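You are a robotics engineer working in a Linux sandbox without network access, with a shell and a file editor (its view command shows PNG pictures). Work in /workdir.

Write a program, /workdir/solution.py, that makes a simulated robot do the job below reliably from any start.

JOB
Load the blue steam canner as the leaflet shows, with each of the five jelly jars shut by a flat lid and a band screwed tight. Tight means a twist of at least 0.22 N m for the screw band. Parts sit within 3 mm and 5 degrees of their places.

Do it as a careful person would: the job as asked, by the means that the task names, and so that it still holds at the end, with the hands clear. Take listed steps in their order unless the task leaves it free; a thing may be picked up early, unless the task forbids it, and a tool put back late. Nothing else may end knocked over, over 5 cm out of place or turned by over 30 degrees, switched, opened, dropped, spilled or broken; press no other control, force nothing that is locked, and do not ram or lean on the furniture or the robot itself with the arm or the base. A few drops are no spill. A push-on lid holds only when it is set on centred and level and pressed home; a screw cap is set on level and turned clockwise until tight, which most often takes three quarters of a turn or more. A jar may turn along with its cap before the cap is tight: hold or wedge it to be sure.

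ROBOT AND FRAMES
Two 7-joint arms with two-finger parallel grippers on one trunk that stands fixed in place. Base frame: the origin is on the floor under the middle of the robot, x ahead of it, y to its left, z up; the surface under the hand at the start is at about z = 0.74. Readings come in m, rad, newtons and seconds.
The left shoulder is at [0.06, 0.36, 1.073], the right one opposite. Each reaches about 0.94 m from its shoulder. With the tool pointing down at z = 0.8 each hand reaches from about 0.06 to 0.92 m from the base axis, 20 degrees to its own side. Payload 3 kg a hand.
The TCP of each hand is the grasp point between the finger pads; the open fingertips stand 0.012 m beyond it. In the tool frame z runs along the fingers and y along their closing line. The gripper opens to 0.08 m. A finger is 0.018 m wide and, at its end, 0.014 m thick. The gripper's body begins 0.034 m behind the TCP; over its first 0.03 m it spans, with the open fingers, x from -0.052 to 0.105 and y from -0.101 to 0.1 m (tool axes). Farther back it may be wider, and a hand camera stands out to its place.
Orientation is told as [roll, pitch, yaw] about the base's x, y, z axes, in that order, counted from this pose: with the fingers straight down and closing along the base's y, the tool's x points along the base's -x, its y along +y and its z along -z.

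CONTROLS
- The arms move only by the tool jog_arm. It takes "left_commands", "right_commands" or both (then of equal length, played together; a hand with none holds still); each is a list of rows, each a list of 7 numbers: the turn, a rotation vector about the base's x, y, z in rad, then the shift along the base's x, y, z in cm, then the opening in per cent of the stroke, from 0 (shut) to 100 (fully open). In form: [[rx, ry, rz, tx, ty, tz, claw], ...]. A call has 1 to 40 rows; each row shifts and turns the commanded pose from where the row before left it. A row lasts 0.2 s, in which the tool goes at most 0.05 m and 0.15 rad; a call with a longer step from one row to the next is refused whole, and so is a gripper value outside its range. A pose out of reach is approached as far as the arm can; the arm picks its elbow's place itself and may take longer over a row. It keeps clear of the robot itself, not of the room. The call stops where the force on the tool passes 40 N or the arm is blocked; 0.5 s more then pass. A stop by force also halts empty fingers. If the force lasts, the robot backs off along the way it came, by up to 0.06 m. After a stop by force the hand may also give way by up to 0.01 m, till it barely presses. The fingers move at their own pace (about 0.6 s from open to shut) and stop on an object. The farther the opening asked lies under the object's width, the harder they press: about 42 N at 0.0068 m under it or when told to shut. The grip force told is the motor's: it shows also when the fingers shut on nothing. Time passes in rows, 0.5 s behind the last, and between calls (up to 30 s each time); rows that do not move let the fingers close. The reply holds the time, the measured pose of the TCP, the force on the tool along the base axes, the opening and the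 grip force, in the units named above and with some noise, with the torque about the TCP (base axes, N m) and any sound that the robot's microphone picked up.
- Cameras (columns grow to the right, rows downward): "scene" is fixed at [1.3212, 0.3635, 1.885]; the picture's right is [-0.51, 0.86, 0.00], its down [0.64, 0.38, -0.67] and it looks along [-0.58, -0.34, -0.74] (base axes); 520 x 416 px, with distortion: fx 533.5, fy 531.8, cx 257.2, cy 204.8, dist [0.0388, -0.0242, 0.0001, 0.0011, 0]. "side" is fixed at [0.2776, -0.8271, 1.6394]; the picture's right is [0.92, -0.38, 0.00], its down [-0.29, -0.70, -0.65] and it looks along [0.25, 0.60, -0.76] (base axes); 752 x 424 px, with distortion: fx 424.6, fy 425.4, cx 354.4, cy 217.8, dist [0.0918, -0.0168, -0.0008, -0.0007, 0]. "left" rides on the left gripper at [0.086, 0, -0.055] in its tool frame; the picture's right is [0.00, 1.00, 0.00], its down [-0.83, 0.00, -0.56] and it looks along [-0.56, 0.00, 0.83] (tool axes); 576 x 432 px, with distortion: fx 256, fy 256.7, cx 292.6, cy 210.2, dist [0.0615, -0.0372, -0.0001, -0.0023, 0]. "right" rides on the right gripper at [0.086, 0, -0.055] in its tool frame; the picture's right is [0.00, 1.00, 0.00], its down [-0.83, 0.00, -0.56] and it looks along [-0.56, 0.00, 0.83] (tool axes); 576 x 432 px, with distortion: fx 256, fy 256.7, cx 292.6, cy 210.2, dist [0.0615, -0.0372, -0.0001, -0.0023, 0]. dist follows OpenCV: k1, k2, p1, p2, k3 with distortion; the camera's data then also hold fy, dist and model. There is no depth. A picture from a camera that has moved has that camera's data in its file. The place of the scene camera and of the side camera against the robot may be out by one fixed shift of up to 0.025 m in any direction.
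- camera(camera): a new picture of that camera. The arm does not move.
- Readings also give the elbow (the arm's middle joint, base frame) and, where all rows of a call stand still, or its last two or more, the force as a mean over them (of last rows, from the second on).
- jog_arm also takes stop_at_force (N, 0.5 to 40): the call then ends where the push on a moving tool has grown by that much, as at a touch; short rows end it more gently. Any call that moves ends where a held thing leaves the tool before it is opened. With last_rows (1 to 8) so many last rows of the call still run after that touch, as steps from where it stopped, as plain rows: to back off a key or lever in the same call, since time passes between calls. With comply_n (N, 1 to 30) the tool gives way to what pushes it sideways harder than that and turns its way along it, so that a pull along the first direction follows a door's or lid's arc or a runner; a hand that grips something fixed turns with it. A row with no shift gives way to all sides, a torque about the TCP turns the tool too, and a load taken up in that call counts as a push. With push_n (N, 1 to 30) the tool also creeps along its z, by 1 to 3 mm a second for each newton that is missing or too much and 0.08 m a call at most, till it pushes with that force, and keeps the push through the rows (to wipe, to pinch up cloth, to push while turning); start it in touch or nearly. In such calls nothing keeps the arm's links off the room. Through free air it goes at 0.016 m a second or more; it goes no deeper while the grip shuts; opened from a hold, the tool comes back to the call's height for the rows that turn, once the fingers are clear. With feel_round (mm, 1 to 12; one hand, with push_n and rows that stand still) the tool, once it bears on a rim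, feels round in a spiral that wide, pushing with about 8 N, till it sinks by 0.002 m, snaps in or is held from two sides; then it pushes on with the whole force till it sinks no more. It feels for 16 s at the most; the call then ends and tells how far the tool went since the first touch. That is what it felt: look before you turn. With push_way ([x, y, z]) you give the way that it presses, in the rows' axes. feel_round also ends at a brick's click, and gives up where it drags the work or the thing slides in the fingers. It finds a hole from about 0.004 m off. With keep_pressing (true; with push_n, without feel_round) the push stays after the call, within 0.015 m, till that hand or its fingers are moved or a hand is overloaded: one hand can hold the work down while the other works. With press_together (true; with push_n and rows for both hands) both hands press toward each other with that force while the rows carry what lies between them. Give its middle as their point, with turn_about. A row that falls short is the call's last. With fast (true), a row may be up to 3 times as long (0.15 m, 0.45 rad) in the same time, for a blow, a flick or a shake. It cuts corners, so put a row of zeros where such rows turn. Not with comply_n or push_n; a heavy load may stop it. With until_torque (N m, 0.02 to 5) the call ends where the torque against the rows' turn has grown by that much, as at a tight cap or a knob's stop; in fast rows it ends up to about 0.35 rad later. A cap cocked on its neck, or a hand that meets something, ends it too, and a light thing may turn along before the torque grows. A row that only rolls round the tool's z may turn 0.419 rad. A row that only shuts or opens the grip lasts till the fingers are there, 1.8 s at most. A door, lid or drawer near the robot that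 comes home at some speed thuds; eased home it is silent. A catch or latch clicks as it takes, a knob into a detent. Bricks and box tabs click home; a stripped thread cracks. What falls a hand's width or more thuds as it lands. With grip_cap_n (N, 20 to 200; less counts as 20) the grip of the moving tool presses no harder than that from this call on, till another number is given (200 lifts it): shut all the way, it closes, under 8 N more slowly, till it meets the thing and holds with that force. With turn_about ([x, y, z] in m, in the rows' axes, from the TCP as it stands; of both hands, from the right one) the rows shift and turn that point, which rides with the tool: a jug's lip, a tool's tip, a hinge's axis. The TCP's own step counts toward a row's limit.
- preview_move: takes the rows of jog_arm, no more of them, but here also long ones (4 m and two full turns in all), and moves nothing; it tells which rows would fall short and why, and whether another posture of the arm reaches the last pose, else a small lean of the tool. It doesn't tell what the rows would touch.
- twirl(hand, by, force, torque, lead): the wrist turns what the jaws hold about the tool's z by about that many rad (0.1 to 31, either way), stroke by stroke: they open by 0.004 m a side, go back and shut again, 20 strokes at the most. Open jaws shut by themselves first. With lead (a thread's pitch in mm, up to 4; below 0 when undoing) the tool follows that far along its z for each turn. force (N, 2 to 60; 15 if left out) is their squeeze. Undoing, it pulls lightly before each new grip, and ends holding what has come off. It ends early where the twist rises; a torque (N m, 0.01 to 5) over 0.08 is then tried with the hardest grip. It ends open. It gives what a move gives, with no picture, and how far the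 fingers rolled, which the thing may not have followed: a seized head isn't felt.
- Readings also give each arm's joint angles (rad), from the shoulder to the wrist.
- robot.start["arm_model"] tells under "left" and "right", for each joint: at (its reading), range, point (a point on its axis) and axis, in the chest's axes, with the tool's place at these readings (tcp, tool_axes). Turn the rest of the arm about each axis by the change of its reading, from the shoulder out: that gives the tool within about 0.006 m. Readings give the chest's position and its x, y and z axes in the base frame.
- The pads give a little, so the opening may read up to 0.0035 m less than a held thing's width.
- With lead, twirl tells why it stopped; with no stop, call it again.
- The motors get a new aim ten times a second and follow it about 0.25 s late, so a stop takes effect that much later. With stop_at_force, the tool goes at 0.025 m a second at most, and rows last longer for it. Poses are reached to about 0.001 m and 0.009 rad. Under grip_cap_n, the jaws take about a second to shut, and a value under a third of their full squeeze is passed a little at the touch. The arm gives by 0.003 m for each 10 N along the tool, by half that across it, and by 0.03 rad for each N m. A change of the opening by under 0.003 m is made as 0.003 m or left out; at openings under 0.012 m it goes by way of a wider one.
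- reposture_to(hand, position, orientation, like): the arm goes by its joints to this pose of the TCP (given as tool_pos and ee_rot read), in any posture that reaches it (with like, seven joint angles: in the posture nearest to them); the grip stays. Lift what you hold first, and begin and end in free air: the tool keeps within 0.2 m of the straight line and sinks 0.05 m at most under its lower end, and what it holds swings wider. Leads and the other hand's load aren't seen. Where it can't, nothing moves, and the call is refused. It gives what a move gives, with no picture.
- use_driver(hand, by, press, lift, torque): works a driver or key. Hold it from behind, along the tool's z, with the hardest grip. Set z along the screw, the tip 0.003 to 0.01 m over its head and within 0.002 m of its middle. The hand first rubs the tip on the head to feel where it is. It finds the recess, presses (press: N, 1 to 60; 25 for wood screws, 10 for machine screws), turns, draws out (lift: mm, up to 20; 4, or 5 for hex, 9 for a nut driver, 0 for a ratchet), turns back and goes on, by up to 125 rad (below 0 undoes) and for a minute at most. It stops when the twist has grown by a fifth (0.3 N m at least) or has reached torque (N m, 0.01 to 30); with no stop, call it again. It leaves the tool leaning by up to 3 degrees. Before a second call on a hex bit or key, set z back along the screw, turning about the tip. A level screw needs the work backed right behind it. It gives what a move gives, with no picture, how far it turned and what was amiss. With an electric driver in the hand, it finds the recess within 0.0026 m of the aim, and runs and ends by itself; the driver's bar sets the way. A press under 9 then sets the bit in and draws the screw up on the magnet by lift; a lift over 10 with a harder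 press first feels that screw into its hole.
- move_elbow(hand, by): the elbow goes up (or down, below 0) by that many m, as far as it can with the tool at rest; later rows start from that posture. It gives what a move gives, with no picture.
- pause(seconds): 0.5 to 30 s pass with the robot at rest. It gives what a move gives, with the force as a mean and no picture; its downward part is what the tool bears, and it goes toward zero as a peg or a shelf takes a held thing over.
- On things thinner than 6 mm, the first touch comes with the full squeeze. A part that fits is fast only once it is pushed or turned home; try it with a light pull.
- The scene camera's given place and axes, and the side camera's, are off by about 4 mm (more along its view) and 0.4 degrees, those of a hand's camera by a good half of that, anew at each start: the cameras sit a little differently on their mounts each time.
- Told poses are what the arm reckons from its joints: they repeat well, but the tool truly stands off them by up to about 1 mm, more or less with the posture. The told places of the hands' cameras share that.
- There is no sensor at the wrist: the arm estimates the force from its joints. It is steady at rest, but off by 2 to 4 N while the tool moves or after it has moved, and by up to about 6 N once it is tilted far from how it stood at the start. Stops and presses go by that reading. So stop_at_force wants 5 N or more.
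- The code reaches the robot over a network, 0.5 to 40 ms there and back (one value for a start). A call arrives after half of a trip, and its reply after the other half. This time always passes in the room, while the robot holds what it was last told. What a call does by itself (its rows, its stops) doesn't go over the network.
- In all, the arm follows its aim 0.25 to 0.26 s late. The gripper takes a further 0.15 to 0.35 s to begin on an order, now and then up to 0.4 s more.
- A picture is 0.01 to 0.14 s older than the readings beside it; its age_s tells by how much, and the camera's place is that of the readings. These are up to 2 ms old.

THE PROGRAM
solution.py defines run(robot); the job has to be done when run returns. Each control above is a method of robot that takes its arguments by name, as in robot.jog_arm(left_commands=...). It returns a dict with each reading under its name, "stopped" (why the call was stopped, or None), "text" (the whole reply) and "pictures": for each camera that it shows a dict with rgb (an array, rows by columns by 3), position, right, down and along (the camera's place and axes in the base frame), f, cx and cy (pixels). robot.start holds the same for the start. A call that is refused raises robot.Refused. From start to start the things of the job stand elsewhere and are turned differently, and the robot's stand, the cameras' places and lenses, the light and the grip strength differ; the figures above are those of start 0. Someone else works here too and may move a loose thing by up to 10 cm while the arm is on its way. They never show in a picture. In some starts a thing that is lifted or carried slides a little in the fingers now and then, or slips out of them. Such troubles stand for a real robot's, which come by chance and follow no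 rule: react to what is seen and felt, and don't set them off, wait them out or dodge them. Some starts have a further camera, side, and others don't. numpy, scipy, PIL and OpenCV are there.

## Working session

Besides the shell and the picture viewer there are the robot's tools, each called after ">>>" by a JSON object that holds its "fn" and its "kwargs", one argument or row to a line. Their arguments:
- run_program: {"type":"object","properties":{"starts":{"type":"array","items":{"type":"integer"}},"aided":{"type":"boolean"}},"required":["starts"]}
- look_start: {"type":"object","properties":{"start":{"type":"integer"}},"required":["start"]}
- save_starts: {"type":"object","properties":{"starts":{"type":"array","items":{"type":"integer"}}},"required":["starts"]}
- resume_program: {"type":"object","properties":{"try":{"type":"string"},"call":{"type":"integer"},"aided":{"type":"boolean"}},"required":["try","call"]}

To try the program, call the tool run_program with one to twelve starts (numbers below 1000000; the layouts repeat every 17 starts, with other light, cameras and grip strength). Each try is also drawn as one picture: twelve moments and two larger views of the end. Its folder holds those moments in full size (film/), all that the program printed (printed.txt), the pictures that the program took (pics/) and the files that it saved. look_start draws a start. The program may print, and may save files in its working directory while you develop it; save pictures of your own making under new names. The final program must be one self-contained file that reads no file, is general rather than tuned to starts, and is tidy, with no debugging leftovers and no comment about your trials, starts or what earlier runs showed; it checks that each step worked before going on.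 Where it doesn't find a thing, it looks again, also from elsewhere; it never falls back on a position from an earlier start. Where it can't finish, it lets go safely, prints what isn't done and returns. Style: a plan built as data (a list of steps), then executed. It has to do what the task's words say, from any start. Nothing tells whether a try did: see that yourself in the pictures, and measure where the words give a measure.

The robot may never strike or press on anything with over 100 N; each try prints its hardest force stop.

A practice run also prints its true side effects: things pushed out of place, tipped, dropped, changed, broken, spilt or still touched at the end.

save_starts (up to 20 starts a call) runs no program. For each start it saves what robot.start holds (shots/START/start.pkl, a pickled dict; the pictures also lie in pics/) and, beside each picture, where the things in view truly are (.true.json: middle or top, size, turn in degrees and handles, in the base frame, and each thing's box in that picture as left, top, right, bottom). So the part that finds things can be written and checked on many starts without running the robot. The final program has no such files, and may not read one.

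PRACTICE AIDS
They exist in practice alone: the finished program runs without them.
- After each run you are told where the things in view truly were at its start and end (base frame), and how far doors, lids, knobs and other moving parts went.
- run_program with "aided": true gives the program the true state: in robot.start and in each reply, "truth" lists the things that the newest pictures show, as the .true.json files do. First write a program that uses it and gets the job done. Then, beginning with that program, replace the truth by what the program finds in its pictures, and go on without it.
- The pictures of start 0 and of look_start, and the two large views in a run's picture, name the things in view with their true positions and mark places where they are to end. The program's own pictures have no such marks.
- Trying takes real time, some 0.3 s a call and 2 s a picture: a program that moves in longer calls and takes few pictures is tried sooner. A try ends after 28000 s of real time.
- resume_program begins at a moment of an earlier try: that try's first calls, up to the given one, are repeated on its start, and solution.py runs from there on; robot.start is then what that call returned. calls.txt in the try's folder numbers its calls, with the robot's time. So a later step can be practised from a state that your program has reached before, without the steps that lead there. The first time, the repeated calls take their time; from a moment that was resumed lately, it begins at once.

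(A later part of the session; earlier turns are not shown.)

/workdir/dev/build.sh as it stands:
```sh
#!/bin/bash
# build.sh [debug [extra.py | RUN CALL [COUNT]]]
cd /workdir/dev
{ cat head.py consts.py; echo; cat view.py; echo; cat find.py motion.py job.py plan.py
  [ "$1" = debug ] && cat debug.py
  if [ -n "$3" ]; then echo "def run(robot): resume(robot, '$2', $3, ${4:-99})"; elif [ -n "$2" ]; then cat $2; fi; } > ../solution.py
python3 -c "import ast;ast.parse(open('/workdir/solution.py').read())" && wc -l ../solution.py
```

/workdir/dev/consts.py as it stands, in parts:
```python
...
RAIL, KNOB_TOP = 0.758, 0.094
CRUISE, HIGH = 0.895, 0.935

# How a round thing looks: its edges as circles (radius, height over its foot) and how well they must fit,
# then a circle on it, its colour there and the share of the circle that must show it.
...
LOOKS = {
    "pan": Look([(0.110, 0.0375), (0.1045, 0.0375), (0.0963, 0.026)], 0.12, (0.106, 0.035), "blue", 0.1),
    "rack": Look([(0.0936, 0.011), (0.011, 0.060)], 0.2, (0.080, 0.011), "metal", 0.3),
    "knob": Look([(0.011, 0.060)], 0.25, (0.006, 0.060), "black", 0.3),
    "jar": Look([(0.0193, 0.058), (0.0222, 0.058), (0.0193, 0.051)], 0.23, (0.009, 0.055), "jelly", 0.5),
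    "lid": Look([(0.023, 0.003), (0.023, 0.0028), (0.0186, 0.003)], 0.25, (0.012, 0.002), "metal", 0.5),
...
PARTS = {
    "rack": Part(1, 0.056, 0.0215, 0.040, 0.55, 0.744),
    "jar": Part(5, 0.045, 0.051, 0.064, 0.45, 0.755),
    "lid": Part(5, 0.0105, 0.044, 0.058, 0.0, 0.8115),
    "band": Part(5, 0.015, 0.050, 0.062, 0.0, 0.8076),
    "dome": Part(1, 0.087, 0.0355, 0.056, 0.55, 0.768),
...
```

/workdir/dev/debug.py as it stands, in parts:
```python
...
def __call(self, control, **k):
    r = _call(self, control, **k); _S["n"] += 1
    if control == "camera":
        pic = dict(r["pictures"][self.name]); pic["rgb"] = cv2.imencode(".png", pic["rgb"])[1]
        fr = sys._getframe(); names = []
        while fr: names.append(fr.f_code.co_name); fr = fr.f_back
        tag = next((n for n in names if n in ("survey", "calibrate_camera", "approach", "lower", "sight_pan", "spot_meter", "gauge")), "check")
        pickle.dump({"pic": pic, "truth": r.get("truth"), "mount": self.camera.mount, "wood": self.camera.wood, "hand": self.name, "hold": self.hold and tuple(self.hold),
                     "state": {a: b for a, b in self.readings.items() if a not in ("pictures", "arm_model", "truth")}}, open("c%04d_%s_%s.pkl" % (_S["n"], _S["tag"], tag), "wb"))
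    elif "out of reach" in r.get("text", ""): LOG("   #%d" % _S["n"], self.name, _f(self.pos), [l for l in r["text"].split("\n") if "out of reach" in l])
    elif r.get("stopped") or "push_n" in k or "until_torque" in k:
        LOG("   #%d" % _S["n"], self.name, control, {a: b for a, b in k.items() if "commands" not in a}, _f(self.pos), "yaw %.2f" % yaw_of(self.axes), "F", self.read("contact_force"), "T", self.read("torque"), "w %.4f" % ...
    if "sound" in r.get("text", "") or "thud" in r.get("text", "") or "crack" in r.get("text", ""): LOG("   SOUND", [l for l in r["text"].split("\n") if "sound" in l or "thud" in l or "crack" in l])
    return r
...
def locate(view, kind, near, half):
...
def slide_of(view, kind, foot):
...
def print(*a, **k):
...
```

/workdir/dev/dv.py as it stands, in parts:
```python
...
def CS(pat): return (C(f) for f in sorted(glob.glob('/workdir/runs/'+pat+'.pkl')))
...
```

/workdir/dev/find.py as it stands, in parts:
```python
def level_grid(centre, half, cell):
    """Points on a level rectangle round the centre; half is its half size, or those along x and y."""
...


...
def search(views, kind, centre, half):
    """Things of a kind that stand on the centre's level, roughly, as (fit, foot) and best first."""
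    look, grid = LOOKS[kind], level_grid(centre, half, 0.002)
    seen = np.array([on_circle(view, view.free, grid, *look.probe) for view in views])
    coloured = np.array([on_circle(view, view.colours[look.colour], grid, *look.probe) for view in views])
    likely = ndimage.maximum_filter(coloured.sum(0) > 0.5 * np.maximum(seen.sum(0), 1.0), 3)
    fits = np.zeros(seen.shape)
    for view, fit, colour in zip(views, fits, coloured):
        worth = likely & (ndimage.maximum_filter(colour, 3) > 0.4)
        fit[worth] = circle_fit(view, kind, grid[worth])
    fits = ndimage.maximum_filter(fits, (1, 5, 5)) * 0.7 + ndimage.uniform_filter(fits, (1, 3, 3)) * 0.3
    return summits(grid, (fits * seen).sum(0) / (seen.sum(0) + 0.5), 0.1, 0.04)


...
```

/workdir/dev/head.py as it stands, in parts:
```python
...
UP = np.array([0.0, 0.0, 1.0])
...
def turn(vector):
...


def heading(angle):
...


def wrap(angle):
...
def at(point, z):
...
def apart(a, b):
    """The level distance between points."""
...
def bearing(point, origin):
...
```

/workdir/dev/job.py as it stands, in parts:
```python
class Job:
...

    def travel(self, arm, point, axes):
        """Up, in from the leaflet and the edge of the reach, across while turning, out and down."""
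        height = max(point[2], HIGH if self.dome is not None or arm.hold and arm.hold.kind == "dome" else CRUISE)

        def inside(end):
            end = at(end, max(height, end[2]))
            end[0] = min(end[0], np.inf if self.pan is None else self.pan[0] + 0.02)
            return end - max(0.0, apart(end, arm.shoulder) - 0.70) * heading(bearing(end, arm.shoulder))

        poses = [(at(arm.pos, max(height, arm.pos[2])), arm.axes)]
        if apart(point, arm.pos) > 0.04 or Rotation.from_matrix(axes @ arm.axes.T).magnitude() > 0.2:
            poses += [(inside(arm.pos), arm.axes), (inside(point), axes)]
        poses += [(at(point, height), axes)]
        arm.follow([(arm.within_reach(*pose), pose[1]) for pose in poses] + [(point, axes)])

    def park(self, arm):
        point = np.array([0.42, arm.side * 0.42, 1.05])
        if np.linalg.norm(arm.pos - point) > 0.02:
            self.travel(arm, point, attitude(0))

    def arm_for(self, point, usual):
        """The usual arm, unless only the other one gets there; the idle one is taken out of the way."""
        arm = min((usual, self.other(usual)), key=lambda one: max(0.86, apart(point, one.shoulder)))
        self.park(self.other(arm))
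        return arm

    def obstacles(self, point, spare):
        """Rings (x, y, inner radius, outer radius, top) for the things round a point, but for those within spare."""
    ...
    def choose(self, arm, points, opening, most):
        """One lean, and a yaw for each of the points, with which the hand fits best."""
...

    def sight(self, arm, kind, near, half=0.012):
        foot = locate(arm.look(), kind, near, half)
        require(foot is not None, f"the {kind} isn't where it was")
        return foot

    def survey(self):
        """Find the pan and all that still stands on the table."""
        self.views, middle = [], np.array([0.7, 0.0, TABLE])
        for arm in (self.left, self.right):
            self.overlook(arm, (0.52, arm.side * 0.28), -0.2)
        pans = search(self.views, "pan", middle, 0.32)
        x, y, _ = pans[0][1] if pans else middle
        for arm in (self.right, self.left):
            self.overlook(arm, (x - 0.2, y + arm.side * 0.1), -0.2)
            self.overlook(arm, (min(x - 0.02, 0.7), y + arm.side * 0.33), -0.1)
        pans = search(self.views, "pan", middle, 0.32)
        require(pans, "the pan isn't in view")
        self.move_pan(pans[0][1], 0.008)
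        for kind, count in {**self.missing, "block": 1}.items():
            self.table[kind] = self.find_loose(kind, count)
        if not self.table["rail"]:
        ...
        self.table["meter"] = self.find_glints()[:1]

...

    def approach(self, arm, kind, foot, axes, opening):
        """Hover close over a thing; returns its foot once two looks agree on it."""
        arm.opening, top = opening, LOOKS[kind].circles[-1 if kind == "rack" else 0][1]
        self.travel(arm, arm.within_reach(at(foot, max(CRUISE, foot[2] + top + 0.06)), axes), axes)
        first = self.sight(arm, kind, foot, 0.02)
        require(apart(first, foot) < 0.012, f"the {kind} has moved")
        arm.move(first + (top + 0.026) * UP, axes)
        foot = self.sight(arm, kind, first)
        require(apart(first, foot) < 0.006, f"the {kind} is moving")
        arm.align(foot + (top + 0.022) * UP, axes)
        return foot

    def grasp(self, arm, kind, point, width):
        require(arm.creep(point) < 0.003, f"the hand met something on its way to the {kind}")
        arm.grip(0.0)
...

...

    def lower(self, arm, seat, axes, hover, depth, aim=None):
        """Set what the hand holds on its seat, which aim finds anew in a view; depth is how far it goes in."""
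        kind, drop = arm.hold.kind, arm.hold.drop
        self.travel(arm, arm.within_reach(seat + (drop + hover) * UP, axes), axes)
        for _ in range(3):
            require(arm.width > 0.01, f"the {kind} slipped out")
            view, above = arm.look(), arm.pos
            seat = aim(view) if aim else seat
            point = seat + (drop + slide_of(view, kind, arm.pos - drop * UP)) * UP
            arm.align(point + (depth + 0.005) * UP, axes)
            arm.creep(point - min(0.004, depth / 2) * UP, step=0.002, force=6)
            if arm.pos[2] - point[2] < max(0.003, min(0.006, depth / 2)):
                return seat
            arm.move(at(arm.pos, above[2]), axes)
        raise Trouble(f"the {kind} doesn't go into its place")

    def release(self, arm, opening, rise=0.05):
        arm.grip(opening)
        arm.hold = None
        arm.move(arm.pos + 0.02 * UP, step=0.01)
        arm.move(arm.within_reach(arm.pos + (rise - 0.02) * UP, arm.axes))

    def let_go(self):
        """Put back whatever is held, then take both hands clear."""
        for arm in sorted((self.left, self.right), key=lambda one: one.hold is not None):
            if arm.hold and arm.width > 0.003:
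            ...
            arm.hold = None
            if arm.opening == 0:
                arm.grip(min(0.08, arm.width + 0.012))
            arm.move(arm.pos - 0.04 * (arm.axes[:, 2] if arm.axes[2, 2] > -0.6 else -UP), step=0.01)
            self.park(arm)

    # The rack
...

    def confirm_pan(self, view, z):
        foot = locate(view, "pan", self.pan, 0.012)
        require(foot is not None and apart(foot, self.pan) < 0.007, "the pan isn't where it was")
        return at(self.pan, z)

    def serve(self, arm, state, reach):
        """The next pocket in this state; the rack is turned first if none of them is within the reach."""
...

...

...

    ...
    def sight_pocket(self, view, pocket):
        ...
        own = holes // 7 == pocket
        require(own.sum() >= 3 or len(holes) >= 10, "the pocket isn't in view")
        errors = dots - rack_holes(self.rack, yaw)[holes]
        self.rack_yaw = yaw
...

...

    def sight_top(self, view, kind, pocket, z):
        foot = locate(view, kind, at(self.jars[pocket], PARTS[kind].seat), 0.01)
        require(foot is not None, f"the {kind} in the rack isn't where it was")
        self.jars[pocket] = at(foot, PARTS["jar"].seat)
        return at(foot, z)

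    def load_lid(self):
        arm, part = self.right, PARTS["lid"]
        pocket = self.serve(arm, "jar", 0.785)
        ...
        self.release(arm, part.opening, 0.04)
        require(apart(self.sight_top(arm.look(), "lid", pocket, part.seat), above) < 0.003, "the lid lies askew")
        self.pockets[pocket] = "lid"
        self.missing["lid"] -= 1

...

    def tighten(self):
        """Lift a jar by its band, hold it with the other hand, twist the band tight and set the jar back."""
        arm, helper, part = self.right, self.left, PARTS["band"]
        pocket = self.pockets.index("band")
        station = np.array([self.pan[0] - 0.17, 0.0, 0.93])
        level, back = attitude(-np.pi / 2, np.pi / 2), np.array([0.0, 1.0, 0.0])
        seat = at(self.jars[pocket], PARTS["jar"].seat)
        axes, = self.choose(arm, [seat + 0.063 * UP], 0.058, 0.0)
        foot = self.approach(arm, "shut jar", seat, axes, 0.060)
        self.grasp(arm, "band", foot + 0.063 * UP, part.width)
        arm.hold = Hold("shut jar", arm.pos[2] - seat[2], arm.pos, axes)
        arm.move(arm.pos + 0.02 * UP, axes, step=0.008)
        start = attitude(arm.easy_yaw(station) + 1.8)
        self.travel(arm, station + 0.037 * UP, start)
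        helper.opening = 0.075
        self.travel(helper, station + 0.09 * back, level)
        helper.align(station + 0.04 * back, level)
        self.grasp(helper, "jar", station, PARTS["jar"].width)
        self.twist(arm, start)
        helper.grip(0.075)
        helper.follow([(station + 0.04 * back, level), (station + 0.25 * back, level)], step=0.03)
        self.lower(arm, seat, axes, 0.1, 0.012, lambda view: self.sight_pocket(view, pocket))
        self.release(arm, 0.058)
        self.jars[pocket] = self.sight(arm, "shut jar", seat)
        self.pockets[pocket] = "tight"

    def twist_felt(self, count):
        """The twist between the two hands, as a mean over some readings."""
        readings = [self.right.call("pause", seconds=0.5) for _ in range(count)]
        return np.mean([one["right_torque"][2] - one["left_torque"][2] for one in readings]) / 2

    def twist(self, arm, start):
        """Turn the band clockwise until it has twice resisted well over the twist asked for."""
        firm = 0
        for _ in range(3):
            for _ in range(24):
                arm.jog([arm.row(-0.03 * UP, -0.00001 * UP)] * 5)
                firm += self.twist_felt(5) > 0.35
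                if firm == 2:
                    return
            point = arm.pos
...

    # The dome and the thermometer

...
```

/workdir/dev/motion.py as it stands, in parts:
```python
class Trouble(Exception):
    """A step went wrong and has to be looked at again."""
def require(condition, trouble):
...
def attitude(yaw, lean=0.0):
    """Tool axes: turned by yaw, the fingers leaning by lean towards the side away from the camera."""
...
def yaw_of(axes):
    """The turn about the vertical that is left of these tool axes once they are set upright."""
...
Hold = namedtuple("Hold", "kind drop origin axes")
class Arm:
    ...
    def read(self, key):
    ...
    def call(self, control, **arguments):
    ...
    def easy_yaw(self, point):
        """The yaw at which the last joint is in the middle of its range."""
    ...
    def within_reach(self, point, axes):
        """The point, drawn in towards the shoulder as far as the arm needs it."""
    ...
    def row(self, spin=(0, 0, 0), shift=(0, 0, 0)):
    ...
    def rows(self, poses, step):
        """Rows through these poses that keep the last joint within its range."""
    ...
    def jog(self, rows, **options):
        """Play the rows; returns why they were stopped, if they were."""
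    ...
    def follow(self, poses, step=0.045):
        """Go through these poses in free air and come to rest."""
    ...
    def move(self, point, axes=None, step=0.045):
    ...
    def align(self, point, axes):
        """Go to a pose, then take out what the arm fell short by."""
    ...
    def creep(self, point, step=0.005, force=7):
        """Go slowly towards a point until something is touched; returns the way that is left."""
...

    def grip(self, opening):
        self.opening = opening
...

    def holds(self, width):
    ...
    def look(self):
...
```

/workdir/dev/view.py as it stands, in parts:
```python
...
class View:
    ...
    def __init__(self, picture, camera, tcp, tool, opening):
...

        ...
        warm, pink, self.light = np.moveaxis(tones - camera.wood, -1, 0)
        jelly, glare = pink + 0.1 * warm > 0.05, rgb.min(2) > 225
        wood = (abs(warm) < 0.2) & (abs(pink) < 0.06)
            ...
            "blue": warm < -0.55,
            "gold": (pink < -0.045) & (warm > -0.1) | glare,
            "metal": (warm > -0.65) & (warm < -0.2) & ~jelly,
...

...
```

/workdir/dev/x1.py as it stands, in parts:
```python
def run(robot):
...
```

```bash
cd /workdir/dev; python3 - <<'E'
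def sub(s,a,b,n=1):
    assert s.count(a)>=1,a
    return s.replace(a,b)
def between(s,a,b,new):
    i=s.index(a); j=s.index(b,i); return s[:i]+new+s[j:]

s=open('view.py').read()
s=sub(s,'jelly, glare = pink + 0.1 * warm > 0.05, rgb.min(2) > 225','jelly, glare = pink + 0.1 * warm > 0.05, rgb[..., :2].min(2) > 235')
s=sub(s,'"gold": (pink < -0.045) & (warm > -0.1) | glare,','"gold": (pink < -0.045) & (warm > -0.2) | glare,')
open('view.py','w').write(s)

s=open('consts.py').read()
s=sub(s,'0.23, (0.009, 0.055), "jelly", 0.5)','0.22, (0.014, 0.055), "jelly", 0.25)')
open('consts.py','w').write(s)

s=open('find.py').read()
s=sub(s,'coloured.sum(0) > 0.5 * np.maximum','coloured.sum(0) > least * np.maximum')
s=sub(s,'''    look, grid = LOOKS[kind], level_grid(centre, half, 0.002)
''','''    look, grid, least = LOOKS[kind], level_grid(centre, half, 0.002), 0.25 if kind == "pan" else 0.5
''')
s=sub(s,'ndimage.maximum_filter(colour, 3) > 0.4)','ndimage.maximum_filter(colour, 3) > 0.8 * least)')
open('find.py','w').write(s)

s=open('motion.py').read()
s=sub(s,'''    def grip(self, opening):''','''    def straighten(self, point):
        """Go by the joints to a point, with the fingers down and the elbow up."""
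        self.call("reposture_to", hand=self.name, position=list(point), orientation=[0, 0, 0], like=EASY_POSTURE)

    def grip(self, opening):''')
open('motion.py','w').write(s)
s=open('consts.py').read()
s=sub(s,'CRUISE, HIGH = 0.895, 0.935\n','CRUISE, HIGH = 0.895, 0.935\nEASY_POSTURE = [0.0, -0.55, 0.0, 2.7, 0.0, 1.0, 0.0]\n')
open('consts.py','w').write(s)

s=open('job.py').read()
s=between(s,'    def park(self, arm):','    def arm_for(','''    def park(self, arm):
        """Take the hand to its own side, out of the other one's way, and undo any drift of the elbow."""
        point = np.array([0.42, arm.side * 0.42, 1.05])
        if np.linalg.norm(arm.pos - point) > 0.02:
            try:
                self.travel(arm, point, attitude(0))
            except Trouble:
                arm.straighten(point)
        if abs(arm.read("joint angles") - EASY_POSTURE).max() > 0.55:
            arm.straighten(point)

''')
s=between(s,'    def sight(self, arm','    def survey(','''    def seek(self, arm, near, find):
        """What find makes of the hand's view; where that is nothing, of views from other sides."""
        found, upright = find(arm.look()), turn(-yaw_of(arm.axes) * UP) @ arm.axes
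        point = at(near, max(arm.pos[2] + 0.01, CRUISE - 0.02))
        for roll in sorted((1.6, 0.0, -1.6), key=lambda roll: -abs(wrap(arm.easy_yaw(near) + roll - yaw_of(arm.axes))))[:2]:
            if found is None:
                axes = turn((arm.easy_yaw(near) + roll) * UP) @ upright
                self.travel(arm, arm.within_reach(point, axes), axes)
                found = find(arm.look())
        return found

    def sight(self, arm, kind, near, half=0.012):
        foot = self.seek(arm, near, lambda view: locate(view, kind, near, half))
        require(foot is not None, f"the {kind} isn't where it was")
        return foot

''')
s=between(s,'    def approach(self','    def grasp(','''    def approach(self, arm, kind, foot, axes, opening):
        """Hover close over a thing; returns its foot once two looks agree on it."""
        arm.opening, top = opening, LOOKS[kind].circles[-1 if kind == "rack" else 0][1]
        self.travel(arm, arm.within_reach(at(foot, max(CRUISE, foot[2] + top + 0.06)), axes), axes)
        first = self.sight(arm, kind, foot, 0.02)
        require(apart(first, foot) < 0.012, f"the {kind} has moved")
        self.travel(arm, first + (top + 0.026) * UP, axes)
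        foot = self.sight(arm, kind, first)
        require(apart(first, foot) < 0.006, f"the {kind} is moving")
        self.travel(arm, foot + (top + 0.022) * UP, axes)
        arm.align(foot + (top + 0.022) * UP, axes)
        return foot

''')
s=between(s,'    def travel(self','    def park(','''    def travel(self, arm, point, axes):
        """Up, in from the leaflet and the edge of the reach, across while turning, out and down."""
        height = max(point[2], HIGH if self.dome is not None or arm.hold and arm.hold.kind == "dome" else CRUISE)
        swing = Rotation.from_matrix(axes @ arm.axes.T).magnitude()
        if apart(point, arm.pos) < 0.008 and swing < 0.05:
            return arm.move(point, axes)

        def inside(end):
            end = at(end, max(height, end[2]))
            end[0] = min(end[0], np.inf if self.pan is None else self.pan[0] + 0.02)
            return end - max(0.0, apart(end, arm.shoulder) - 0.70) * heading(bearing(end, arm.shoulder))

        poses = [(at(arm.pos, max(height, arm.pos[2])), arm.axes)]
        if apart(point, arm.pos) > 0.04 or swing > 0.2:
            poses += [(inside(arm.pos), arm.axes), (inside(point), axes)]
        poses += [(at(point, height), axes)]
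        arm.follow([(arm.within_reach(*pose), pose[1]) for pose in poses] + [(point, axes)])

''')
s=between(s,'    def lower(self','    def release(','''    def lower(self, arm, seat, axes, hover, depth, aim=None):
        """Set what the hand holds on its seat, which aim finds anew in a view; depth is how far it goes in.

        Where it lands on an edge instead, the places round about are tried in turn.
        """
        kind, drop = arm.hold.kind, arm.hold.drop
        above = arm.within_reach(seat + (drop + hover) * UP, axes)
        for aside in PROBES * (0.0013 if kind == "band" else 0.0022):
            self.travel(arm, above, axes)
            require(arm.width > 0.01, f"the {kind} slipped out")
            view = arm.look()
            slide = slide_of(view, kind, arm.pos - drop * UP)
            if aim:
                found = aim(view)
                seat = self.seek(arm, seat, aim) if found is None else found
                require(seat is not None, f"the place for the {kind} isn't where it was")
            point = seat + (drop + slide) * UP + turn(yaw_of(axes) * UP) @ aside
            self.travel(arm, point + (depth + 0.005) * UP, axes)
            arm.align(point + (depth + 0.005) * UP, axes)
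            arm.creep(point - min(0.004, depth / 2) * UP, step=0.0015, force=6)
            if arm.pos[2] - point[2] < max(0.003, min(0.006, depth / 2)):
                return seat
        raise Trouble(f"the {kind} doesn't go into its place")

''')
s=between(s,'    def confirm_pan(','    def serve(','''    def confirm_pan(self, view, z):
        foot = locate(view, "pan", self.pan, 0.012)
        return at(self.pan, z) if foot is not None and apart(foot, self.pan) < 0.007 else None

''')
s=sub(s,'''        require(own.sum() >= 3 or len(holes) >= 10, "the pocket isn't in view")
''','''        if own.sum() < 3 and len(holes) < 10:
            return None
''')
s=between(s,'    def sight_top(','    def load_lid(','''    def sight_top(self, view, kind, pocket, z):
        foot = locate(view, kind, at(self.jars[pocket], PARTS[kind].seat), 0.01)
        if foot is None:
            return None
        self.jars[pocket] = at(foot, PARTS["jar"].seat)
        return at(foot, z)

''')
s=sub(s,'''        require(apart(self.sight_top(arm.look(), "lid", pocket, part.seat), above) < 0.003, "the lid lies askew")
''','''        require(apart(self.sight(arm, "lid", at(above, part.seat)), above) < 0.003, "the lid lies askew")
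''')
s=between(s,'    def tighten(self):','    # The dome and the thermometer','''    def tighten(self):
        """Lift a jar by its band, hold it with the other hand, twist the band tight and set the jar back."""
        arm, helper, part = self.right, self.left, PARTS["band"]
        pocket = self.pockets.index("band")
        station, back = np.array([self.pan[0] - 0.17, 0.0, 0.93]), np.array([0.0, 1.0, 0.0])
        level, across = attitude(-np.pi / 2, np.pi / 2), attitude(np.pi / 2)
        seat = at(self.jars[pocket], PARTS["jar"].seat)
        axes, = self.choose(arm, [seat + 0.063 * UP], 0.058, 0.0)
        foot = self.approach(arm, "shut jar", seat, axes, 0.060)
        self.grasp(arm, "band", foot + 0.063 * UP, part.width)
        arm.hold = Hold("shut jar", arm.pos[2] - seat[2], arm.pos, axes)
        arm.move(arm.pos + 0.02 * UP, axes, step=0.008)
        self.travel(arm, station + 0.037 * UP, across)
        require(arm.holds(part.width), "the jar slipped out")
        helper.opening = 0.075
        self.travel(helper, station + 0.09 * back, level)
        helper.align(station + 0.04 * back, level)
        self.grasp(helper, "jar", station, PARTS["jar"].width)
        tight = self.twist(arm, station + 0.037 * UP)
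        helper.grip(0.075)
        helper.follow([(station + 0.04 * back, level), (station + 0.25 * back, level)], step=0.03)
        self.park(helper)
        self.lower(arm, seat, axes, 0.1, 0.012, lambda view: self.sight_pocket(view, pocket))
        self.release(arm, 0.058)
        self.jars[pocket] = self.sight(arm, "shut jar", seat)
        require(tight, "the band doesn't get tight")
        self.pockets[pocket] = "tight"

    def twist_felt(self, count):
        """The twist between the two hands, as a mean over some readings."""
        readings = [self.right.call("pause", seconds=0.5) for _ in range(count)]
        return np.mean([one["right_torque"][2] - one["left_torque"][2] for one in readings]) / 2

    def twist(self, arm, point):
        """Turn the band clockwise, stroke by stroke; tells whether it has resisted well over the twist asked for."""

        def grip_anew(yaw):
            arm.grip(0.059)
            arm.jog(arm.rows([(point, attitude(yaw))], 0.01) + [arm.row()] * 2)
            arm.grip(0.0)

        felt = []
        for step in range(150):
            if step % 25 == 0:
                grip_anew(np.pi / 2 + 0.6)
            arm.jog([arm.row(-0.025 * UP, -0.000012 * UP)] * 2)
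            felt.append(self.twist_felt(3))
            tight = max(felt) > 0.55 or sum(twist > 0.3 for twist in felt) >= 3
            if tight:
                break
        grip_anew(np.pi / 2)
        return tight

''')
s=sub(s,'''            if arm.opening == 0:
                arm.grip(min(0.08, arm.width + 0.012))
            arm.move(arm.pos - 0.04 * (arm.axes[:, 2] if arm.axes[2, 2] > -0.6 else -UP), step=0.01)
''','''            if arm.opening == 0:
                arm.grip(min(0.08, arm.width + 0.012))
            away = -0.15 * arm.axes[:, 2] if arm.axes[2, 2] > -0.6 else 0.04 * UP
            arm.jog(arm.rows([(arm.within_reach(arm.pos + away, arm.axes), arm.axes)], 0.015))
''')
open('job.py','w').write(s)
s=open('consts.py').read()
s=sub(s,'EASY_POSTURE =','PROBES = np.array([(0, 0, 0), (1, 0, 0), (-1, 0, 0), (0, 1, 0), (0, -1, 0), (2, 0, 0), (-2, 0, 0)])\nEASY_POSTURE =')
open('consts.py','w').write(s)
s=open('debug.py').read()
s=sub(s,'''elif r.get("stopped") or "push_n" in k''','''elif r.get("stopped") or control == "reposture_to" or "push_n" in k''')
open('debug.py','w').write(s)
E
cat > t21.py <<'E'
from dv import *
import time
for pat in ('017_start1/c04[23]*survey','017_start9/c00*survey','013_start4/c05[45]*survey','017_start6/c00*survey','017_start0/c00*survey'):
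    P=list(CS(pat)); vs=[v for p,v in P]; t=time.time(); r=search(vs,'pan',np.array([.7,0,.74]),.32); pan=r[0][1]; print(len(vs),[(round(float(a),2),b.round(3)) for a,b in r[:2]],round(time.time()-t,1))
    for k in ('band','jar'): print('  ',k,[round(float(a),2) for a,b in search(vs,k,pan,(.32,.66)) if apart(b,pan)>.115][:8])
for n,k,near in (('017_start1/c0420*','shut jar',[.786,-.079,.755]),('017_start1/c0307*','band',[.5936,-.4714,.74]),('017_start9/c0171*','jar',[.7265,.0072,.755])):
    for p,v in CS(n): print(locate(v,k,np.array(near),.01))
E
python3 t21.py; ./build.sh debug
```

```text
6 [(0.2, array([ 0.726, -0.072,  0.74 ]))] 0.2
   band [0.48, 0.42, 0.42, 0.4, 0.13, 0.11]
   jar []
6 [(0.31, array([0.75 , 0.062, 0.74 ]))] 2.2
   band [0.52, 0.42, 0.41, 0.39, 0.38]
   jar [0.38, 0.31, 0.3, 0.3, 0.28]
6 [(0.23, array([0.66, 0.01, 0.74]))] 0.2
   band []
   jar []
6 [(0.3, array([ 0.806, -0.088,  0.74 ]))] 1.9
   band [0.52, 0.44, 0.42, 0.39, 0.33]
   jar [0.32, 0.3, 0.28, 0.28, 0.22]
6 [(0.29, array([ 0.606, -0.14 ,  0.74 ]))] 2.2
   band [0.43, 0.38, 0.37, 0.37, 0.35]
   jar [0.33, 0.32, 0.3, 0.3, 0.28]
[ 0.78775 -0.08     0.755  ]
[ 0.5937875 -0.4708375  0.74     ]
[0.726625 0.006575 0.755   ]
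1253 ../solution.py
```

```bash
cd /workdir
cat > dev/sm <<'E'
#!/bin/bash
# summary of a run's troubles
for d in /workdir/runs/$1*; do echo "== $(basename $d) $(grep -c STEP $d/log.txt) steps; twists: $(grep ' twist ' $d/log.txt | sed -e 's/true.*//' -e 's/.*->//' | awk '{m=0; for(i=2;i<=NF;i++) if($i+0>m) m=$i+0; printf "%s/%d ", m, NF-1}')"; grep -e PRINT -e SOUND -e "out of reach" -e NONE -e reposture $d/log.txt | sed -e 's/  */ /g' | cut -c1-${2:-150} | head -${3:-12}; done
E
chmod +x dev/sm
```

```text
(no output)
```

>>> {"fn": "run_program", "kwargs": {
  "starts": [9,0,1,2,5,6,7,8],
  "aided": true
}}

```text
start 9: the program ran to its end; ended at 617 s after 383 calls; force stops 2, the hardest at 40 N; side effects: none; picture: runs/019_start9/film.png
truly, at the start (base frame, m): canner pan middle [0.748, 0.064, 0.759], turned -93.0 degrees; jar rack middle [0.753, -0.354, 0.771], turned -173.0 degrees; small jelly jar middle [0.653, 0.488, 0.769], turned -62.0 degrees; flat sealing lid middle [0.504, -0.055, 0.76], turned -87.0 degrees; small jelly jar middle [0.669, 0.378, 0.769], turned -86.0 degrees; flat sealing lid middle [0.506, -0.118, 0.76], turned -87.0 degrees; small jelly jar middle [0.536, 0.387, 0.769], turned 24.0 degrees; flat sealing lid middle [0.509, -0.181, 0.76], turned -87.0 degrees; small jelly jar middle [0.511, 0.194, 0.769], turned -52.0 degrees; flat sealing lid middle [0.512, -0.244, 0.76], turned -87.0 degrees; small jelly jar middle [0.615, 0.238, 0.769], turned -88.0 degrees; flat sealing lid middle [0.515, -0.307, 0.76], turned -87.0 degrees; glass canner dome middle [0.852, 0.404, 0.787], turned 19.0 degrees; dial thermometer middle [0.793, -0.218, 0.763], turned 178.0 degrees; screw band middle [0.588,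 -0.058, 0.746], turned -89.0 degrees; screw band middle [0.594, -0.166, 0.746], turned -107.0 degrees
truly, at the end (base frame, m): canner pan middle [0.748, 0.064, 0.759], turned -93.0 degrees; jar rack middle [0.749, 0.065, 0.775], turned 1.0 degrees; small jelly jar middle [0.602, -0.343, 0.769], turned -78.0 degrees; flat sealing lid middle [0.602, -0.344, 0.798], turned 51.0 degrees; small jelly jar middle [0.807, 0.047, 0.784], turned 119.0 degrees; flat sealing lid middle [0.713, 0.113, 0.813], turned -142.0 degrees; small jelly jar middle [0.713, 0.113, 0.784], turned -174.0 degrees; flat sealing lid middle [0.693, 0.046, 0.813], turned 133.0 degrees; small jelly jar middle [0.693, 0.045, 0.784], turned 44.0 degrees; flat sealing lid middle [0.783, 0.114, 0.813], turned 136.0 degrees; small jelly jar middle [0.783, 0.114, 0.784], turned 21.0 degrees; flat sealing lid middle [0.806, 0.048, 0.813], turned 80.0 degrees; glass canner dome middle [0.852, 0.404, 0.787], turned 19.0 degrees; dial thermometer middle [0.793, -0.218, 0.763], turned 178.0 degrees; screw band middle [0.588, -0.058, 0.746], turned -89.0 degrees; screw band middle [0.594, -0.166, 0.746], turned -107.0 degrees
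band 1 on its jar: the place for the band isn't where it was
band 1 on its jar: the right arm was stopped in row 17 (right hand): the force on the tool passed its limit at 40 N (the readings are from after the s
band 1 on its jar: the right arm was stopped in row 3 (right hand): the force on the tool passed its limit at 40 N (the readings are from after the st
band 1 on its jar: the place for the band isn't where it was
Not done: band 1 on its jar, band 1 tight, band 2 on its jar, band 2 tight, band 3 on its jar, band 3 tight, band 4 on its jar, band 4 tight, band 5 o

start 0: the program ran to its end; ended at 1292 s after 736 calls; force stops 0; side effects: none; picture: runs/019_start0/film.png
truly, at the start (base frame, m): canner pan middle [0.609, -0.138, 0.759], turned -89.0 degrees; jar rack middle [0.646, -0.52, 0.771], turned -168.0 degrees; small jelly jar middle [0.412, 0.363, 0.769], turned -88.0 degrees; flat sealing lid middle [0.407, -0.259, 0.76], turned -92.0 degrees; small jelly jar middle [0.399, 0.278, 0.769], turned -5.0 degrees; flat sealing lid middle [0.404, -0.322, 0.76], turned -92.0 degrees; small jelly jar middle [0.462, 0.051, 0.769], turned -67.0 degrees; flat sealing lid middle [0.401, -0.385, 0.76], turned -92.0 degrees; small jelly jar middle [0.422, -0.073, 0.769], turned -3.0 degrees; flat sealing lid middle [0.399, -0.448, 0.76], turned -92.0 degrees; small jelly jar middle [0.538, 0.025, 0.769], turned -93.0 degrees; flat sealing lid middle [0.396, -0.511, 0.76], turned -92.0 degrees; glass canner dome middle [0.65, 0.179, 0.787], turned 5.0 degrees; dial thermometer middle [0.662, -0.328, 0.763], turned 0.0 degrees; screw band middle [0.496, -0.287, 0.746], turned -86.0 degrees; screw band middle [0.502, -0.366, 0.746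], turned -88.0 degrees
truly, at the end (base frame, m): canner pan middle [0.609, -0.138, 0.759], turned -89.0 degrees; jar rack middle [0.608, -0.139, 0.775], turned -132.0 degrees; small jelly jar middle [0.668, -0.145, 0.784], turned 59.0 degrees; flat sealing lid middle [0.563, -0.098, 0.813], turned -177.0 degrees; small jelly jar middle [0.621, -0.198, 0.784], turned -91.0 degrees; flat sealing lid middle [0.633, -0.083, 0.813], turned -178.0 degrees; small jelly jar middle [0.555, -0.17, 0.784], turned 132.0 degrees; flat sealing lid middle [0.667, -0.146, 0.813], turned -173.0 degrees; small jelly jar middle [0.632, -0.083, 0.784], turned -89.0 degrees; flat sealing lid middle [0.62, -0.198, 0.813], turned 140.0 degrees; small jelly jar middle [0.563, -0.099, 0.784], turned -129.0 degrees; flat sealing lid middle [0.555, -0.17, 0.813], turned -135.0 degrees; glass canner dome middle [0.608, -0.139, 0.815], turned -25.0 degrees; dial thermometer middle [0.608, -0.139, 0.849], turned 40.0 degrees; screw band middle [0.632, -0.083, 0.81], turned -109.0 degrees; screw band middle [0.621, -0.198, 0.81], turned -109.0 degrees
band 4 tight: the right arm was stopped in row 4 (right hand): the held thing left the tool; the commanded pose is now the measured one
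The canner is loaded.

start 1: the program ran to its end; ended at 926 s after 538 calls; force stops 0; side effects: none; picture: runs/019_start1/film.png
truly, at the start (base frame, m): canner pan middle [0.727, -0.069, 0.759], turned -87.0 degrees; jar rack middle [0.831, -0.478, 0.771], turned -169.0 degrees; small jelly jar middle [0.553, 0.4, 0.769], turned -177.0 degrees; flat sealing lid middle [0.519, -0.249, 0.76], turned -95.0 degrees; small jelly jar middle [0.526, 0.303, 0.769], turned -171.0 degrees; flat sealing lid middle [0.513, -0.311, 0.76], turned -95.0 degrees; small jelly jar middle [0.56, 0.209, 0.769], turned -75.0 degrees; flat sealing lid middle [0.507, -0.374, 0.76], turned -95.0 degrees; small jelly jar middle [0.477, 0.066, 0.769], turned 28.0 degrees; flat sealing lid middle [0.502, -0.437, 0.76], turned -95.0 degrees; small jelly jar middle [0.758, 0.121, 0.769], turned 35.0 degrees; flat sealing lid middle [0.496, -0.5, 0.76], turned -95.0 degrees; glass canner dome middle [0.769, 0.334, 0.787], turned 133.0 degrees; dial thermometer middle [0.6, -0.068, 0.763], turned 175.0 degrees; screw band middle [0.563, -0.128, 0.746], turned -83.0 degrees; screw band middle [0.603, -0.291, 0.746], turned -105.0 degrees
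truly, at the end (base frame, m): canner pan middle [0.727, -0.069, 0.759], turned -87.0 degrees; jar rack middle [0.73, -0.069, 0.775], turned 146.0 degrees; small jelly jar middle [0.692, -0.021, 0.784], turned -5.0 degrees; flat sealing lid middle [0.674, -0.091, 0.813], turned -150.0 degrees; small jelly jar middle [0.789, -0.085, 0.784], turned 25.0 degrees; flat sealing lid middle [0.691, -0.022, 0.813], turned -41.0 degrees; small jelly jar middle [0.732, -0.13, 0.784], turned 168.0 degrees; flat sealing lid middle [0.763, -0.019, 0.813], turned -112.0 degrees; small jelly jar middle [0.763, -0.019, 0.784], turned -93.0 degrees; flat sealing lid middle [0.789, -0.084, 0.813], turned 173.0 degrees; small jelly jar middle [0.674, -0.091, 0.784], turned -62.0 degrees; flat sealing lid middle [0.732, -0.129, 0.813], turned -156.0 degrees; glass canner dome middle [0.769, 0.334, 0.787], turned 133.0 degrees; dial thermometer middle [0.6, -0.068, 0.763], turned 175.0 degrees; screw band middle [0.563, -0.128, 0.746], turned -83.0 degrees; screw band middle [0.789, -0.085, 0.81], turned -137.0 degrees
rack into the pan: the right arm was stopped in row 4 (right hand): the held thing left the tool; the commanded pose is now the measured one
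band 3 on its jar: the right hand has no room or reach there
band 3 on its jar: the right hand has no room or reach there
band 3 on its jar: the right hand has no room or reach there
band 3 on its jar: the right hand has no room or reach there
Not done: band 3 on its jar, band 3 tight, band 4 on its jar, band 4 tight, band 5 on its jar, band 5 tight, dome on the pan, thermometer into the dom

start 2: the program ran to its end; ended at 849 s after 517 calls; force stops 0; side effects: none; picture: runs/019_start2/film.png
truly, at the start (base frame, m): canner pan middle [0.76, -0.04, 0.759], turned -90.0 degrees; jar rack middle [0.817, -0.427, 0.771], turned 87.0 degrees; small jelly jar middle [0.701, 0.328, 0.769], turned 169.0 degrees; flat sealing lid middle [0.573, -0.194, 0.76], turned -90.0 degrees; small jelly jar middle [0.623, 0.308, 0.769], turned -4.0 degrees; flat sealing lid middle [0.573, -0.257, 0.76], turned -90.0 degrees; small jelly jar middle [0.577, 0.139, 0.769], turned -146.0 degrees; flat sealing lid middle [0.573, -0.32, 0.76], turned -90.0 degrees; small jelly jar middle [0.549, 0.005, 0.769], turned 114.0 degrees; flat sealing lid middle [0.573, -0.383, 0.76], turned -90.0 degrees; small jelly jar middle [0.758, 0.189, 0.769], turned -94.0 degrees; flat sealing lid middle [0.573, -0.446, 0.76], turned -90.0 degrees; glass canner dome middle [0.926, 0.303, 0.787], turned 85.0 degrees; dial thermometer middle [0.648, -0.18, 0.752], turned 59.0 degrees; screw band middle [0.593, -0.105, 0.746], turned -92.0 degrees; screw band middle [0.645, -0.26, 0.746], turned -90.0 degrees
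truly, at the end (base frame, m): canner pan middle [0.76, -0.04, 0.759], turned -90.0 degrees; jar rack middle [0.76, -0.04, 0.775], turned 106.0 degrees; small jelly jar middle [0.794, -0.091, 0.784], turned -30.0 degrees; flat sealing lid middle [0.722, -0.088, 0.813], turned -18.0 degrees; small jelly jar middle [0.763, 0.02, 0.784], turned -62.0 degrees; flat sealing lid middle [0.794, -0.091, 0.813], turned 156.0 degrees; small jelly jar middle [0.723, -0.088, 0.784], turned -157.0 degrees; flat sealing lid middle [0.705, -0.02, 0.813], turned 101.0 degrees; small jelly jar middle [0.705, -0.019, 0.784], turned 175.0 degrees; flat sealing lid middle [0.818, -0.024, 0.813], turned -146.0 degrees; small jelly jar middle [0.818, -0.024, 0.784], turned 162.0 degrees; flat sealing lid middle [0.763, 0.019, 0.813], turned -170.0 degrees; glass canner dome middle [0.926, 0.303, 0.787], turned 85.0 degrees; dial thermometer middle [0.648, -0.18, 0.752], turned 59.0 degrees; screw band middle [0.794, -0.091, 0.81], turned -17.0 degrees; screw band middle [0.645, -0.26, 0.746], turned -90.0 degrees
band 1 tight: the right arm was stopped in row 5 (right hand): the held thing left the tool; the commanded pose is now the measured one
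band 2 on its jar: the hand met something on its way to the band
band 2 on its jar: the hand met something on its way to the band
band 2 on its jar: the hand met something on its way to the band
band 2 on its jar: the hand met something on its way to the band
Not done: band 2 on its jar, band 2 tight, band 3 on its jar, band 3 tight, band 4 on its jar, band 4 tight, band 5 on its jar, band 5 tight, dome on

start 5: the program ran to its end; ended at 1532 s after 867 calls; force stops 0; side effects: none; picture: runs/019_start5/film.png
truly, at the start (base frame, m): canner pan middle [0.76, -0.04, 0.759], turned -90.0 degrees; jar rack middle [0.781, -0.363, 0.771], turned -91.0 degrees; small jelly jar middle [0.603, 0.401, 0.769], turned 143.0 degrees; flat sealing lid middle [0.561, -0.147, 0.76], turned -89.0 degrees; small jelly jar middle [0.587, 0.291, 0.769], turned 118.0 degrees; flat sealing lid middle [0.562, -0.21, 0.76], turned -89.0 degrees; small jelly jar middle [0.644, 0.142, 0.769], turned -40.0 degrees; flat sealing lid middle [0.563, -0.273, 0.76], turned -89.0 degrees; small jelly jar middle [0.594, 0.023, 0.769], turned 96.0 degrees; flat sealing lid middle [0.565, -0.336, 0.76], turned -89.0 degrees; small jelly jar middle [0.784, 0.157, 0.769], turned 162.0 degrees; flat sealing lid middle [0.566, -0.399, 0.76], turned -89.0 degrees; glass canner dome middle [0.826, 0.329, 0.787], turned 82.0 degrees; dial thermometer middle [0.898, -0.253, 0.763], turned 107.0 degrees; screw band middle [0.648, -0.189, 0.746], turned -83.0 degrees; screw band middle [0.645, -0.26, 0.746], turned -90.0 degrees
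truly, at the end (base frame, m): canner pan middle [0.761, -0.04, 0.759], turned -90.0 degrees; jar rack middle [0.762, -0.039, 0.775], turned -164.0 degrees; small jelly jar middle [0.745, 0.019, 0.784], turned -146.0 degrees; flat sealing lid middle [0.809, -0.077, 0.813], turned -35.0 degrees; small jelly jar middle [0.808, -0.076, 0.784], turned -70.0 degrees; flat sealing lid middle [0.812, -0.005, 0.813], turned -119.0 degrees; small jelly jar middle [0.812, -0.005, 0.784], turned 165.0 degrees; flat sealing lid middle [0.702, -0.038, 0.813], turned -170.0 degrees; small jelly jar middle [0.741, -0.097, 0.784], turned -67.0 degrees; flat sealing lid middle [0.745, 0.019, 0.813], turned 148.0 degrees; small jelly jar middle [0.701, -0.038, 0.784], turned -38.0 degrees; flat sealing lid middle [0.742, -0.097, 0.813], turned 105.0 degrees; glass canner dome middle [0.761, -0.04, 0.815], turned 58.0 degrees; dial thermometer middle [0.762, -0.04, 0.849], turned 92.0 degrees; screw band middle [0.745, 0.019, 0.81], turned -91.0 degrees; screw band middle [0.808, -0.076, 0.81], turned -24.0 degrees
rack into the pan: the rack isn't where it was
thermometer into the dome: the pan isn't in view
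The canner is loaded.

start 6: the program ran to its end; ended at 1564 s after 918 calls; force stops 0; side effects: none; picture: runs/019_start6/film.png
truly, at the start (base frame, m): canner pan middle [0.81, -0.09, 0.759], turned -90.0 degrees; jar rack middle [0.86, -0.406, 0.771], turned -90.0 degrees; small jelly jar middle [0.656, 0.282, 0.769], turned 86.0 degrees; flat sealing lid middle [0.609, -0.244, 0.76], turned -89.0 degrees; small jelly jar middle [0.561, 0.099, 0.769], turned -2.0 degrees; flat sealing lid middle [0.61, -0.307, 0.76], turned -89.0 degrees; small jelly jar middle [0.655, 0.118, 0.769], turned 115.0 degrees; flat sealing lid middle [0.611, -0.37, 0.76], turned -89.0 degrees; small jelly jar middle [0.617, -0.043, 0.769], turned -10.0 degrees; flat sealing lid middle [0.611, -0.433, 0.76], turned -89.0 degrees; small jelly jar middle [0.843, 0.101, 0.769], turned 150.0 degrees; flat sealing lid middle [0.612, -0.496, 0.76], turned -89.0 degrees; glass canner dome middle [0.876, 0.301, 0.787], turned 23.0 degrees; dial thermometer middle [0.92, -0.306, 0.768], turned 61.0 degrees; screw band middle [0.636, -0.139, 0.746], turned -109.0 degrees; screw band middle [0.701, -0.281, 0.746], turned -110.0 degrees
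truly, at the end (base frame, m): canner pan middle [0.81, -0.09, 0.759], turned -90.0 degrees; jar rack middle [0.81, -0.088, 0.775], turned 147.0 degrees; small jelly jar middle [0.754, -0.108, 0.784], turned 95.0 degrees; flat sealing lid middle [0.844, -0.037, 0.813], turned 73.0 degrees; small jelly jar middle [0.868, -0.104, 0.784], turned -13.0 degrees; flat sealing lid middle [0.772, -0.039, 0.813], turned 144.0 degrees; small jelly jar middle [0.813, -0.149, 0.784], turned 17.0 degrees; flat sealing lid middle [0.755, -0.108, 0.813], turned 55.0 degrees; small jelly jar middle [0.844, -0.037, 0.784], turned -93.0 degrees; flat sealing lid middle [0.868, -0.103, 0.813], turned 18.0 degrees; small jelly jar middle [0.772, -0.04, 0.784], turned 36.0 degrees; flat sealing lid middle [0.813, -0.148, 0.813], turned -50.0 degrees; glass canner dome middle [0.811, -0.09, 0.815], turned 41.0 degrees; dial thermometer middle [0.918, -0.308, 0.763], turned 62.0 degrees; screw band middle [0.844, -0.037, 0.81], turned 17.0 degrees; screw band middle [0.868, -0.104, 0.81], turned 0.0 degrees
thermometer into the dome: the pan isn't in view
thermometer into the dome: the pan isn't in view
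thermometer into the dome: the pan isn't in view
thermometer into the dome: the pan isn't in view
Not done: thermometer into the dome.

start 7: the program ran to its end; ended at 1473 s after 921 calls; force stops 0; side effects: none; picture: runs/019_start7/film.png
truly, at the start (base frame, m): canner pan middle [0.658, 0.021, 0.759], turned -93.0 degrees; jar rack middle [0.709, -0.357, 0.771], turned -82.0 degrees; small jelly jar middle [0.486, 0.48, 0.769], turned 40.0 degrees; flat sealing lid middle [0.471, -0.117, 0.76], turned -93.0 degrees; small jelly jar middle [0.508, 0.388, 0.769], turned -94.0 degrees; flat sealing lid middle [0.468, -0.18, 0.76], turned -93.0 degrees; small jelly jar middle [0.485, 0.269, 0.769], turned -158.0 degrees; flat sealing lid middle [0.465, -0.243, 0.76], turned -93.0 degrees; small jelly jar middle [0.472, 0.077, 0.769], turned -87.0 degrees; flat sealing lid middle [0.462, -0.306, 0.76], turned -93.0 degrees; small jelly jar middle [0.597, 0.192, 0.769], turned -2.0 degrees; flat sealing lid middle [0.459, -0.369, 0.76], turned -93.0 degrees; glass canner dome middle [0.837, 0.324, 0.787], turned 173.0 degrees; dial thermometer middle [0.779, -0.263, 0.763], turned 82.0 degrees; screw band middle [0.545, -0.13, 0.746], turned -90.0 degrees; screw band middle [0.545, -0.21, 0.746], turned -90.0 degrees
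truly, at the end (base frame, m): canner pan middle [0.658, 0.021, 0.759], turned -93.0 degrees; jar rack middle [0.659, 0.022, 0.775], turned -52.0 degrees; small jelly jar middle [0.679, -0.034, 0.784], turned -82.0 degrees; flat sealing lid middle [0.612, -0.015, 0.813], turned -177.0 degrees; small jelly jar middle [0.675, 0.08, 0.784], turned 137.0 degrees; flat sealing lid middle [0.609, 0.056, 0.813], turned 160.0 degrees; small jelly jar middle [0.719, 0.024, 0.784], turned -171.0 degrees; flat sealing lid middle [0.679, -0.034, 0.813], turned 148.0 degrees; small jelly jar middle [0.612, -0.015, 0.784], turned -109.0 degrees; flat sealing lid middle [0.676, 0.08, 0.813], turned -85.0 degrees; small jelly jar middle [0.609, 0.056, 0.784], turned -56.0 degrees; flat sealing lid middle [0.72, 0.024, 0.813], turned -97.0 degrees; glass canner dome middle [0.658, 0.021, 0.815], turned 119.0 degrees; dial thermometer middle [0.658, 0.02, 0.849], turned -142.0 degrees; screw band middle [0.612, -0.015, 0.81], turned -115.0 degrees; screw band middle [0.679, -0.034, 0.81], turned -110.0 degrees
band 4 on its jar: the band isn't where it was
The canner is loaded.

start 8: the program ran to its end; ended at 1427 s after 809 calls; force stops 0; side effects: none; picture: runs/019_start8/film.png
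truly, at the start (base frame, m): canner pan middle [0.71, -0.09, 0.759], turned -90.0 degrees; jar rack middle [0.758, -0.427, 0.771], turned -90.0 degrees; small jelly jar middle [0.551, 0.333, 0.769], turned 127.0 degrees; flat sealing lid middle [0.515, -0.247, 0.76], turned -92.0 degrees; small jelly jar middle [0.528, 0.246, 0.769], turned -71.0 degrees; flat sealing lid middle [0.514, -0.31, 0.76], turned -92.0 degrees; small jelly jar middle [0.554, 0.158, 0.769], turned 36.0 degrees; flat sealing lid middle [0.512, -0.372, 0.76], turned -92.0 degrees; small jelly jar middle [0.501, -0.027, 0.769], turned -81.0 degrees; flat sealing lid middle [0.51, -0.435, 0.76], turned -92.0 degrees; small jelly jar middle [0.721, 0.073, 0.769], turned 145.0 degrees; flat sealing lid middle [0.509, -0.498, 0.76], turned -92.0 degrees; glass canner dome middle [0.806, 0.285, 0.787], turned 150.0 degrees; dial thermometer middle [0.848, -0.283, 0.763], turned 148.0 degrees; screw band middle [0.595, -0.23, 0.746], turned -90.0 degrees; screw band middle [0.592, -0.306, 0.746], turned -87.0 degrees
truly, at the end (base frame, m): canner pan middle [0.71, -0.09, 0.759], turned -90.0 degrees; jar rack middle [0.713, -0.09, 0.775], turned -37.0 degrees; small jelly jar middle [0.715, -0.029, 0.784], turned 63.0 degrees; flat sealing lid middle [0.677, -0.137, 0.813], turned -117.0 degrees; small jelly jar middle [0.747, -0.139, 0.784], turned -163.0 degrees; flat sealing lid middle [0.747, -0.139, 0.813], turned 179.0 degrees; small jelly jar middle [0.677, -0.137, 0.784], turned 19.0 degrees; flat sealing lid middle [0.771, -0.072, 0.813], turned -132.0 degrees; small jelly jar middle [0.657, -0.07, 0.784], turned -97.0 degrees; flat sealing lid middle [0.715, -0.029, 0.813],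 turned -151.0 degrees; small jelly jar middle [0.771, -0.072, 0.784], turned -82.0 degrees; flat sealing lid middle [0.657, -0.07, 0.813], turned 85.0 degrees; glass canner dome middle [0.806, 0.286, 0.787], turned 148.0 degrees; dial thermometer middle [0.848, -0.283, 0.763], turned 148.0 degrees; screw band middle [0.657, -0.07, 0.81], turned -94.0 degrees; screw band middle [0.771, -0.072, 0.81], turned -123.0 degrees
dome on the pan: the place for the dome isn't where it was
dome on the pan: the place for the dome isn't where it was
dome on the pan: the place for the dome isn't where it was
dome on the pan: the place for the dome isn't where it was
Not done: dome on the pan, thermometer into the dome.
```

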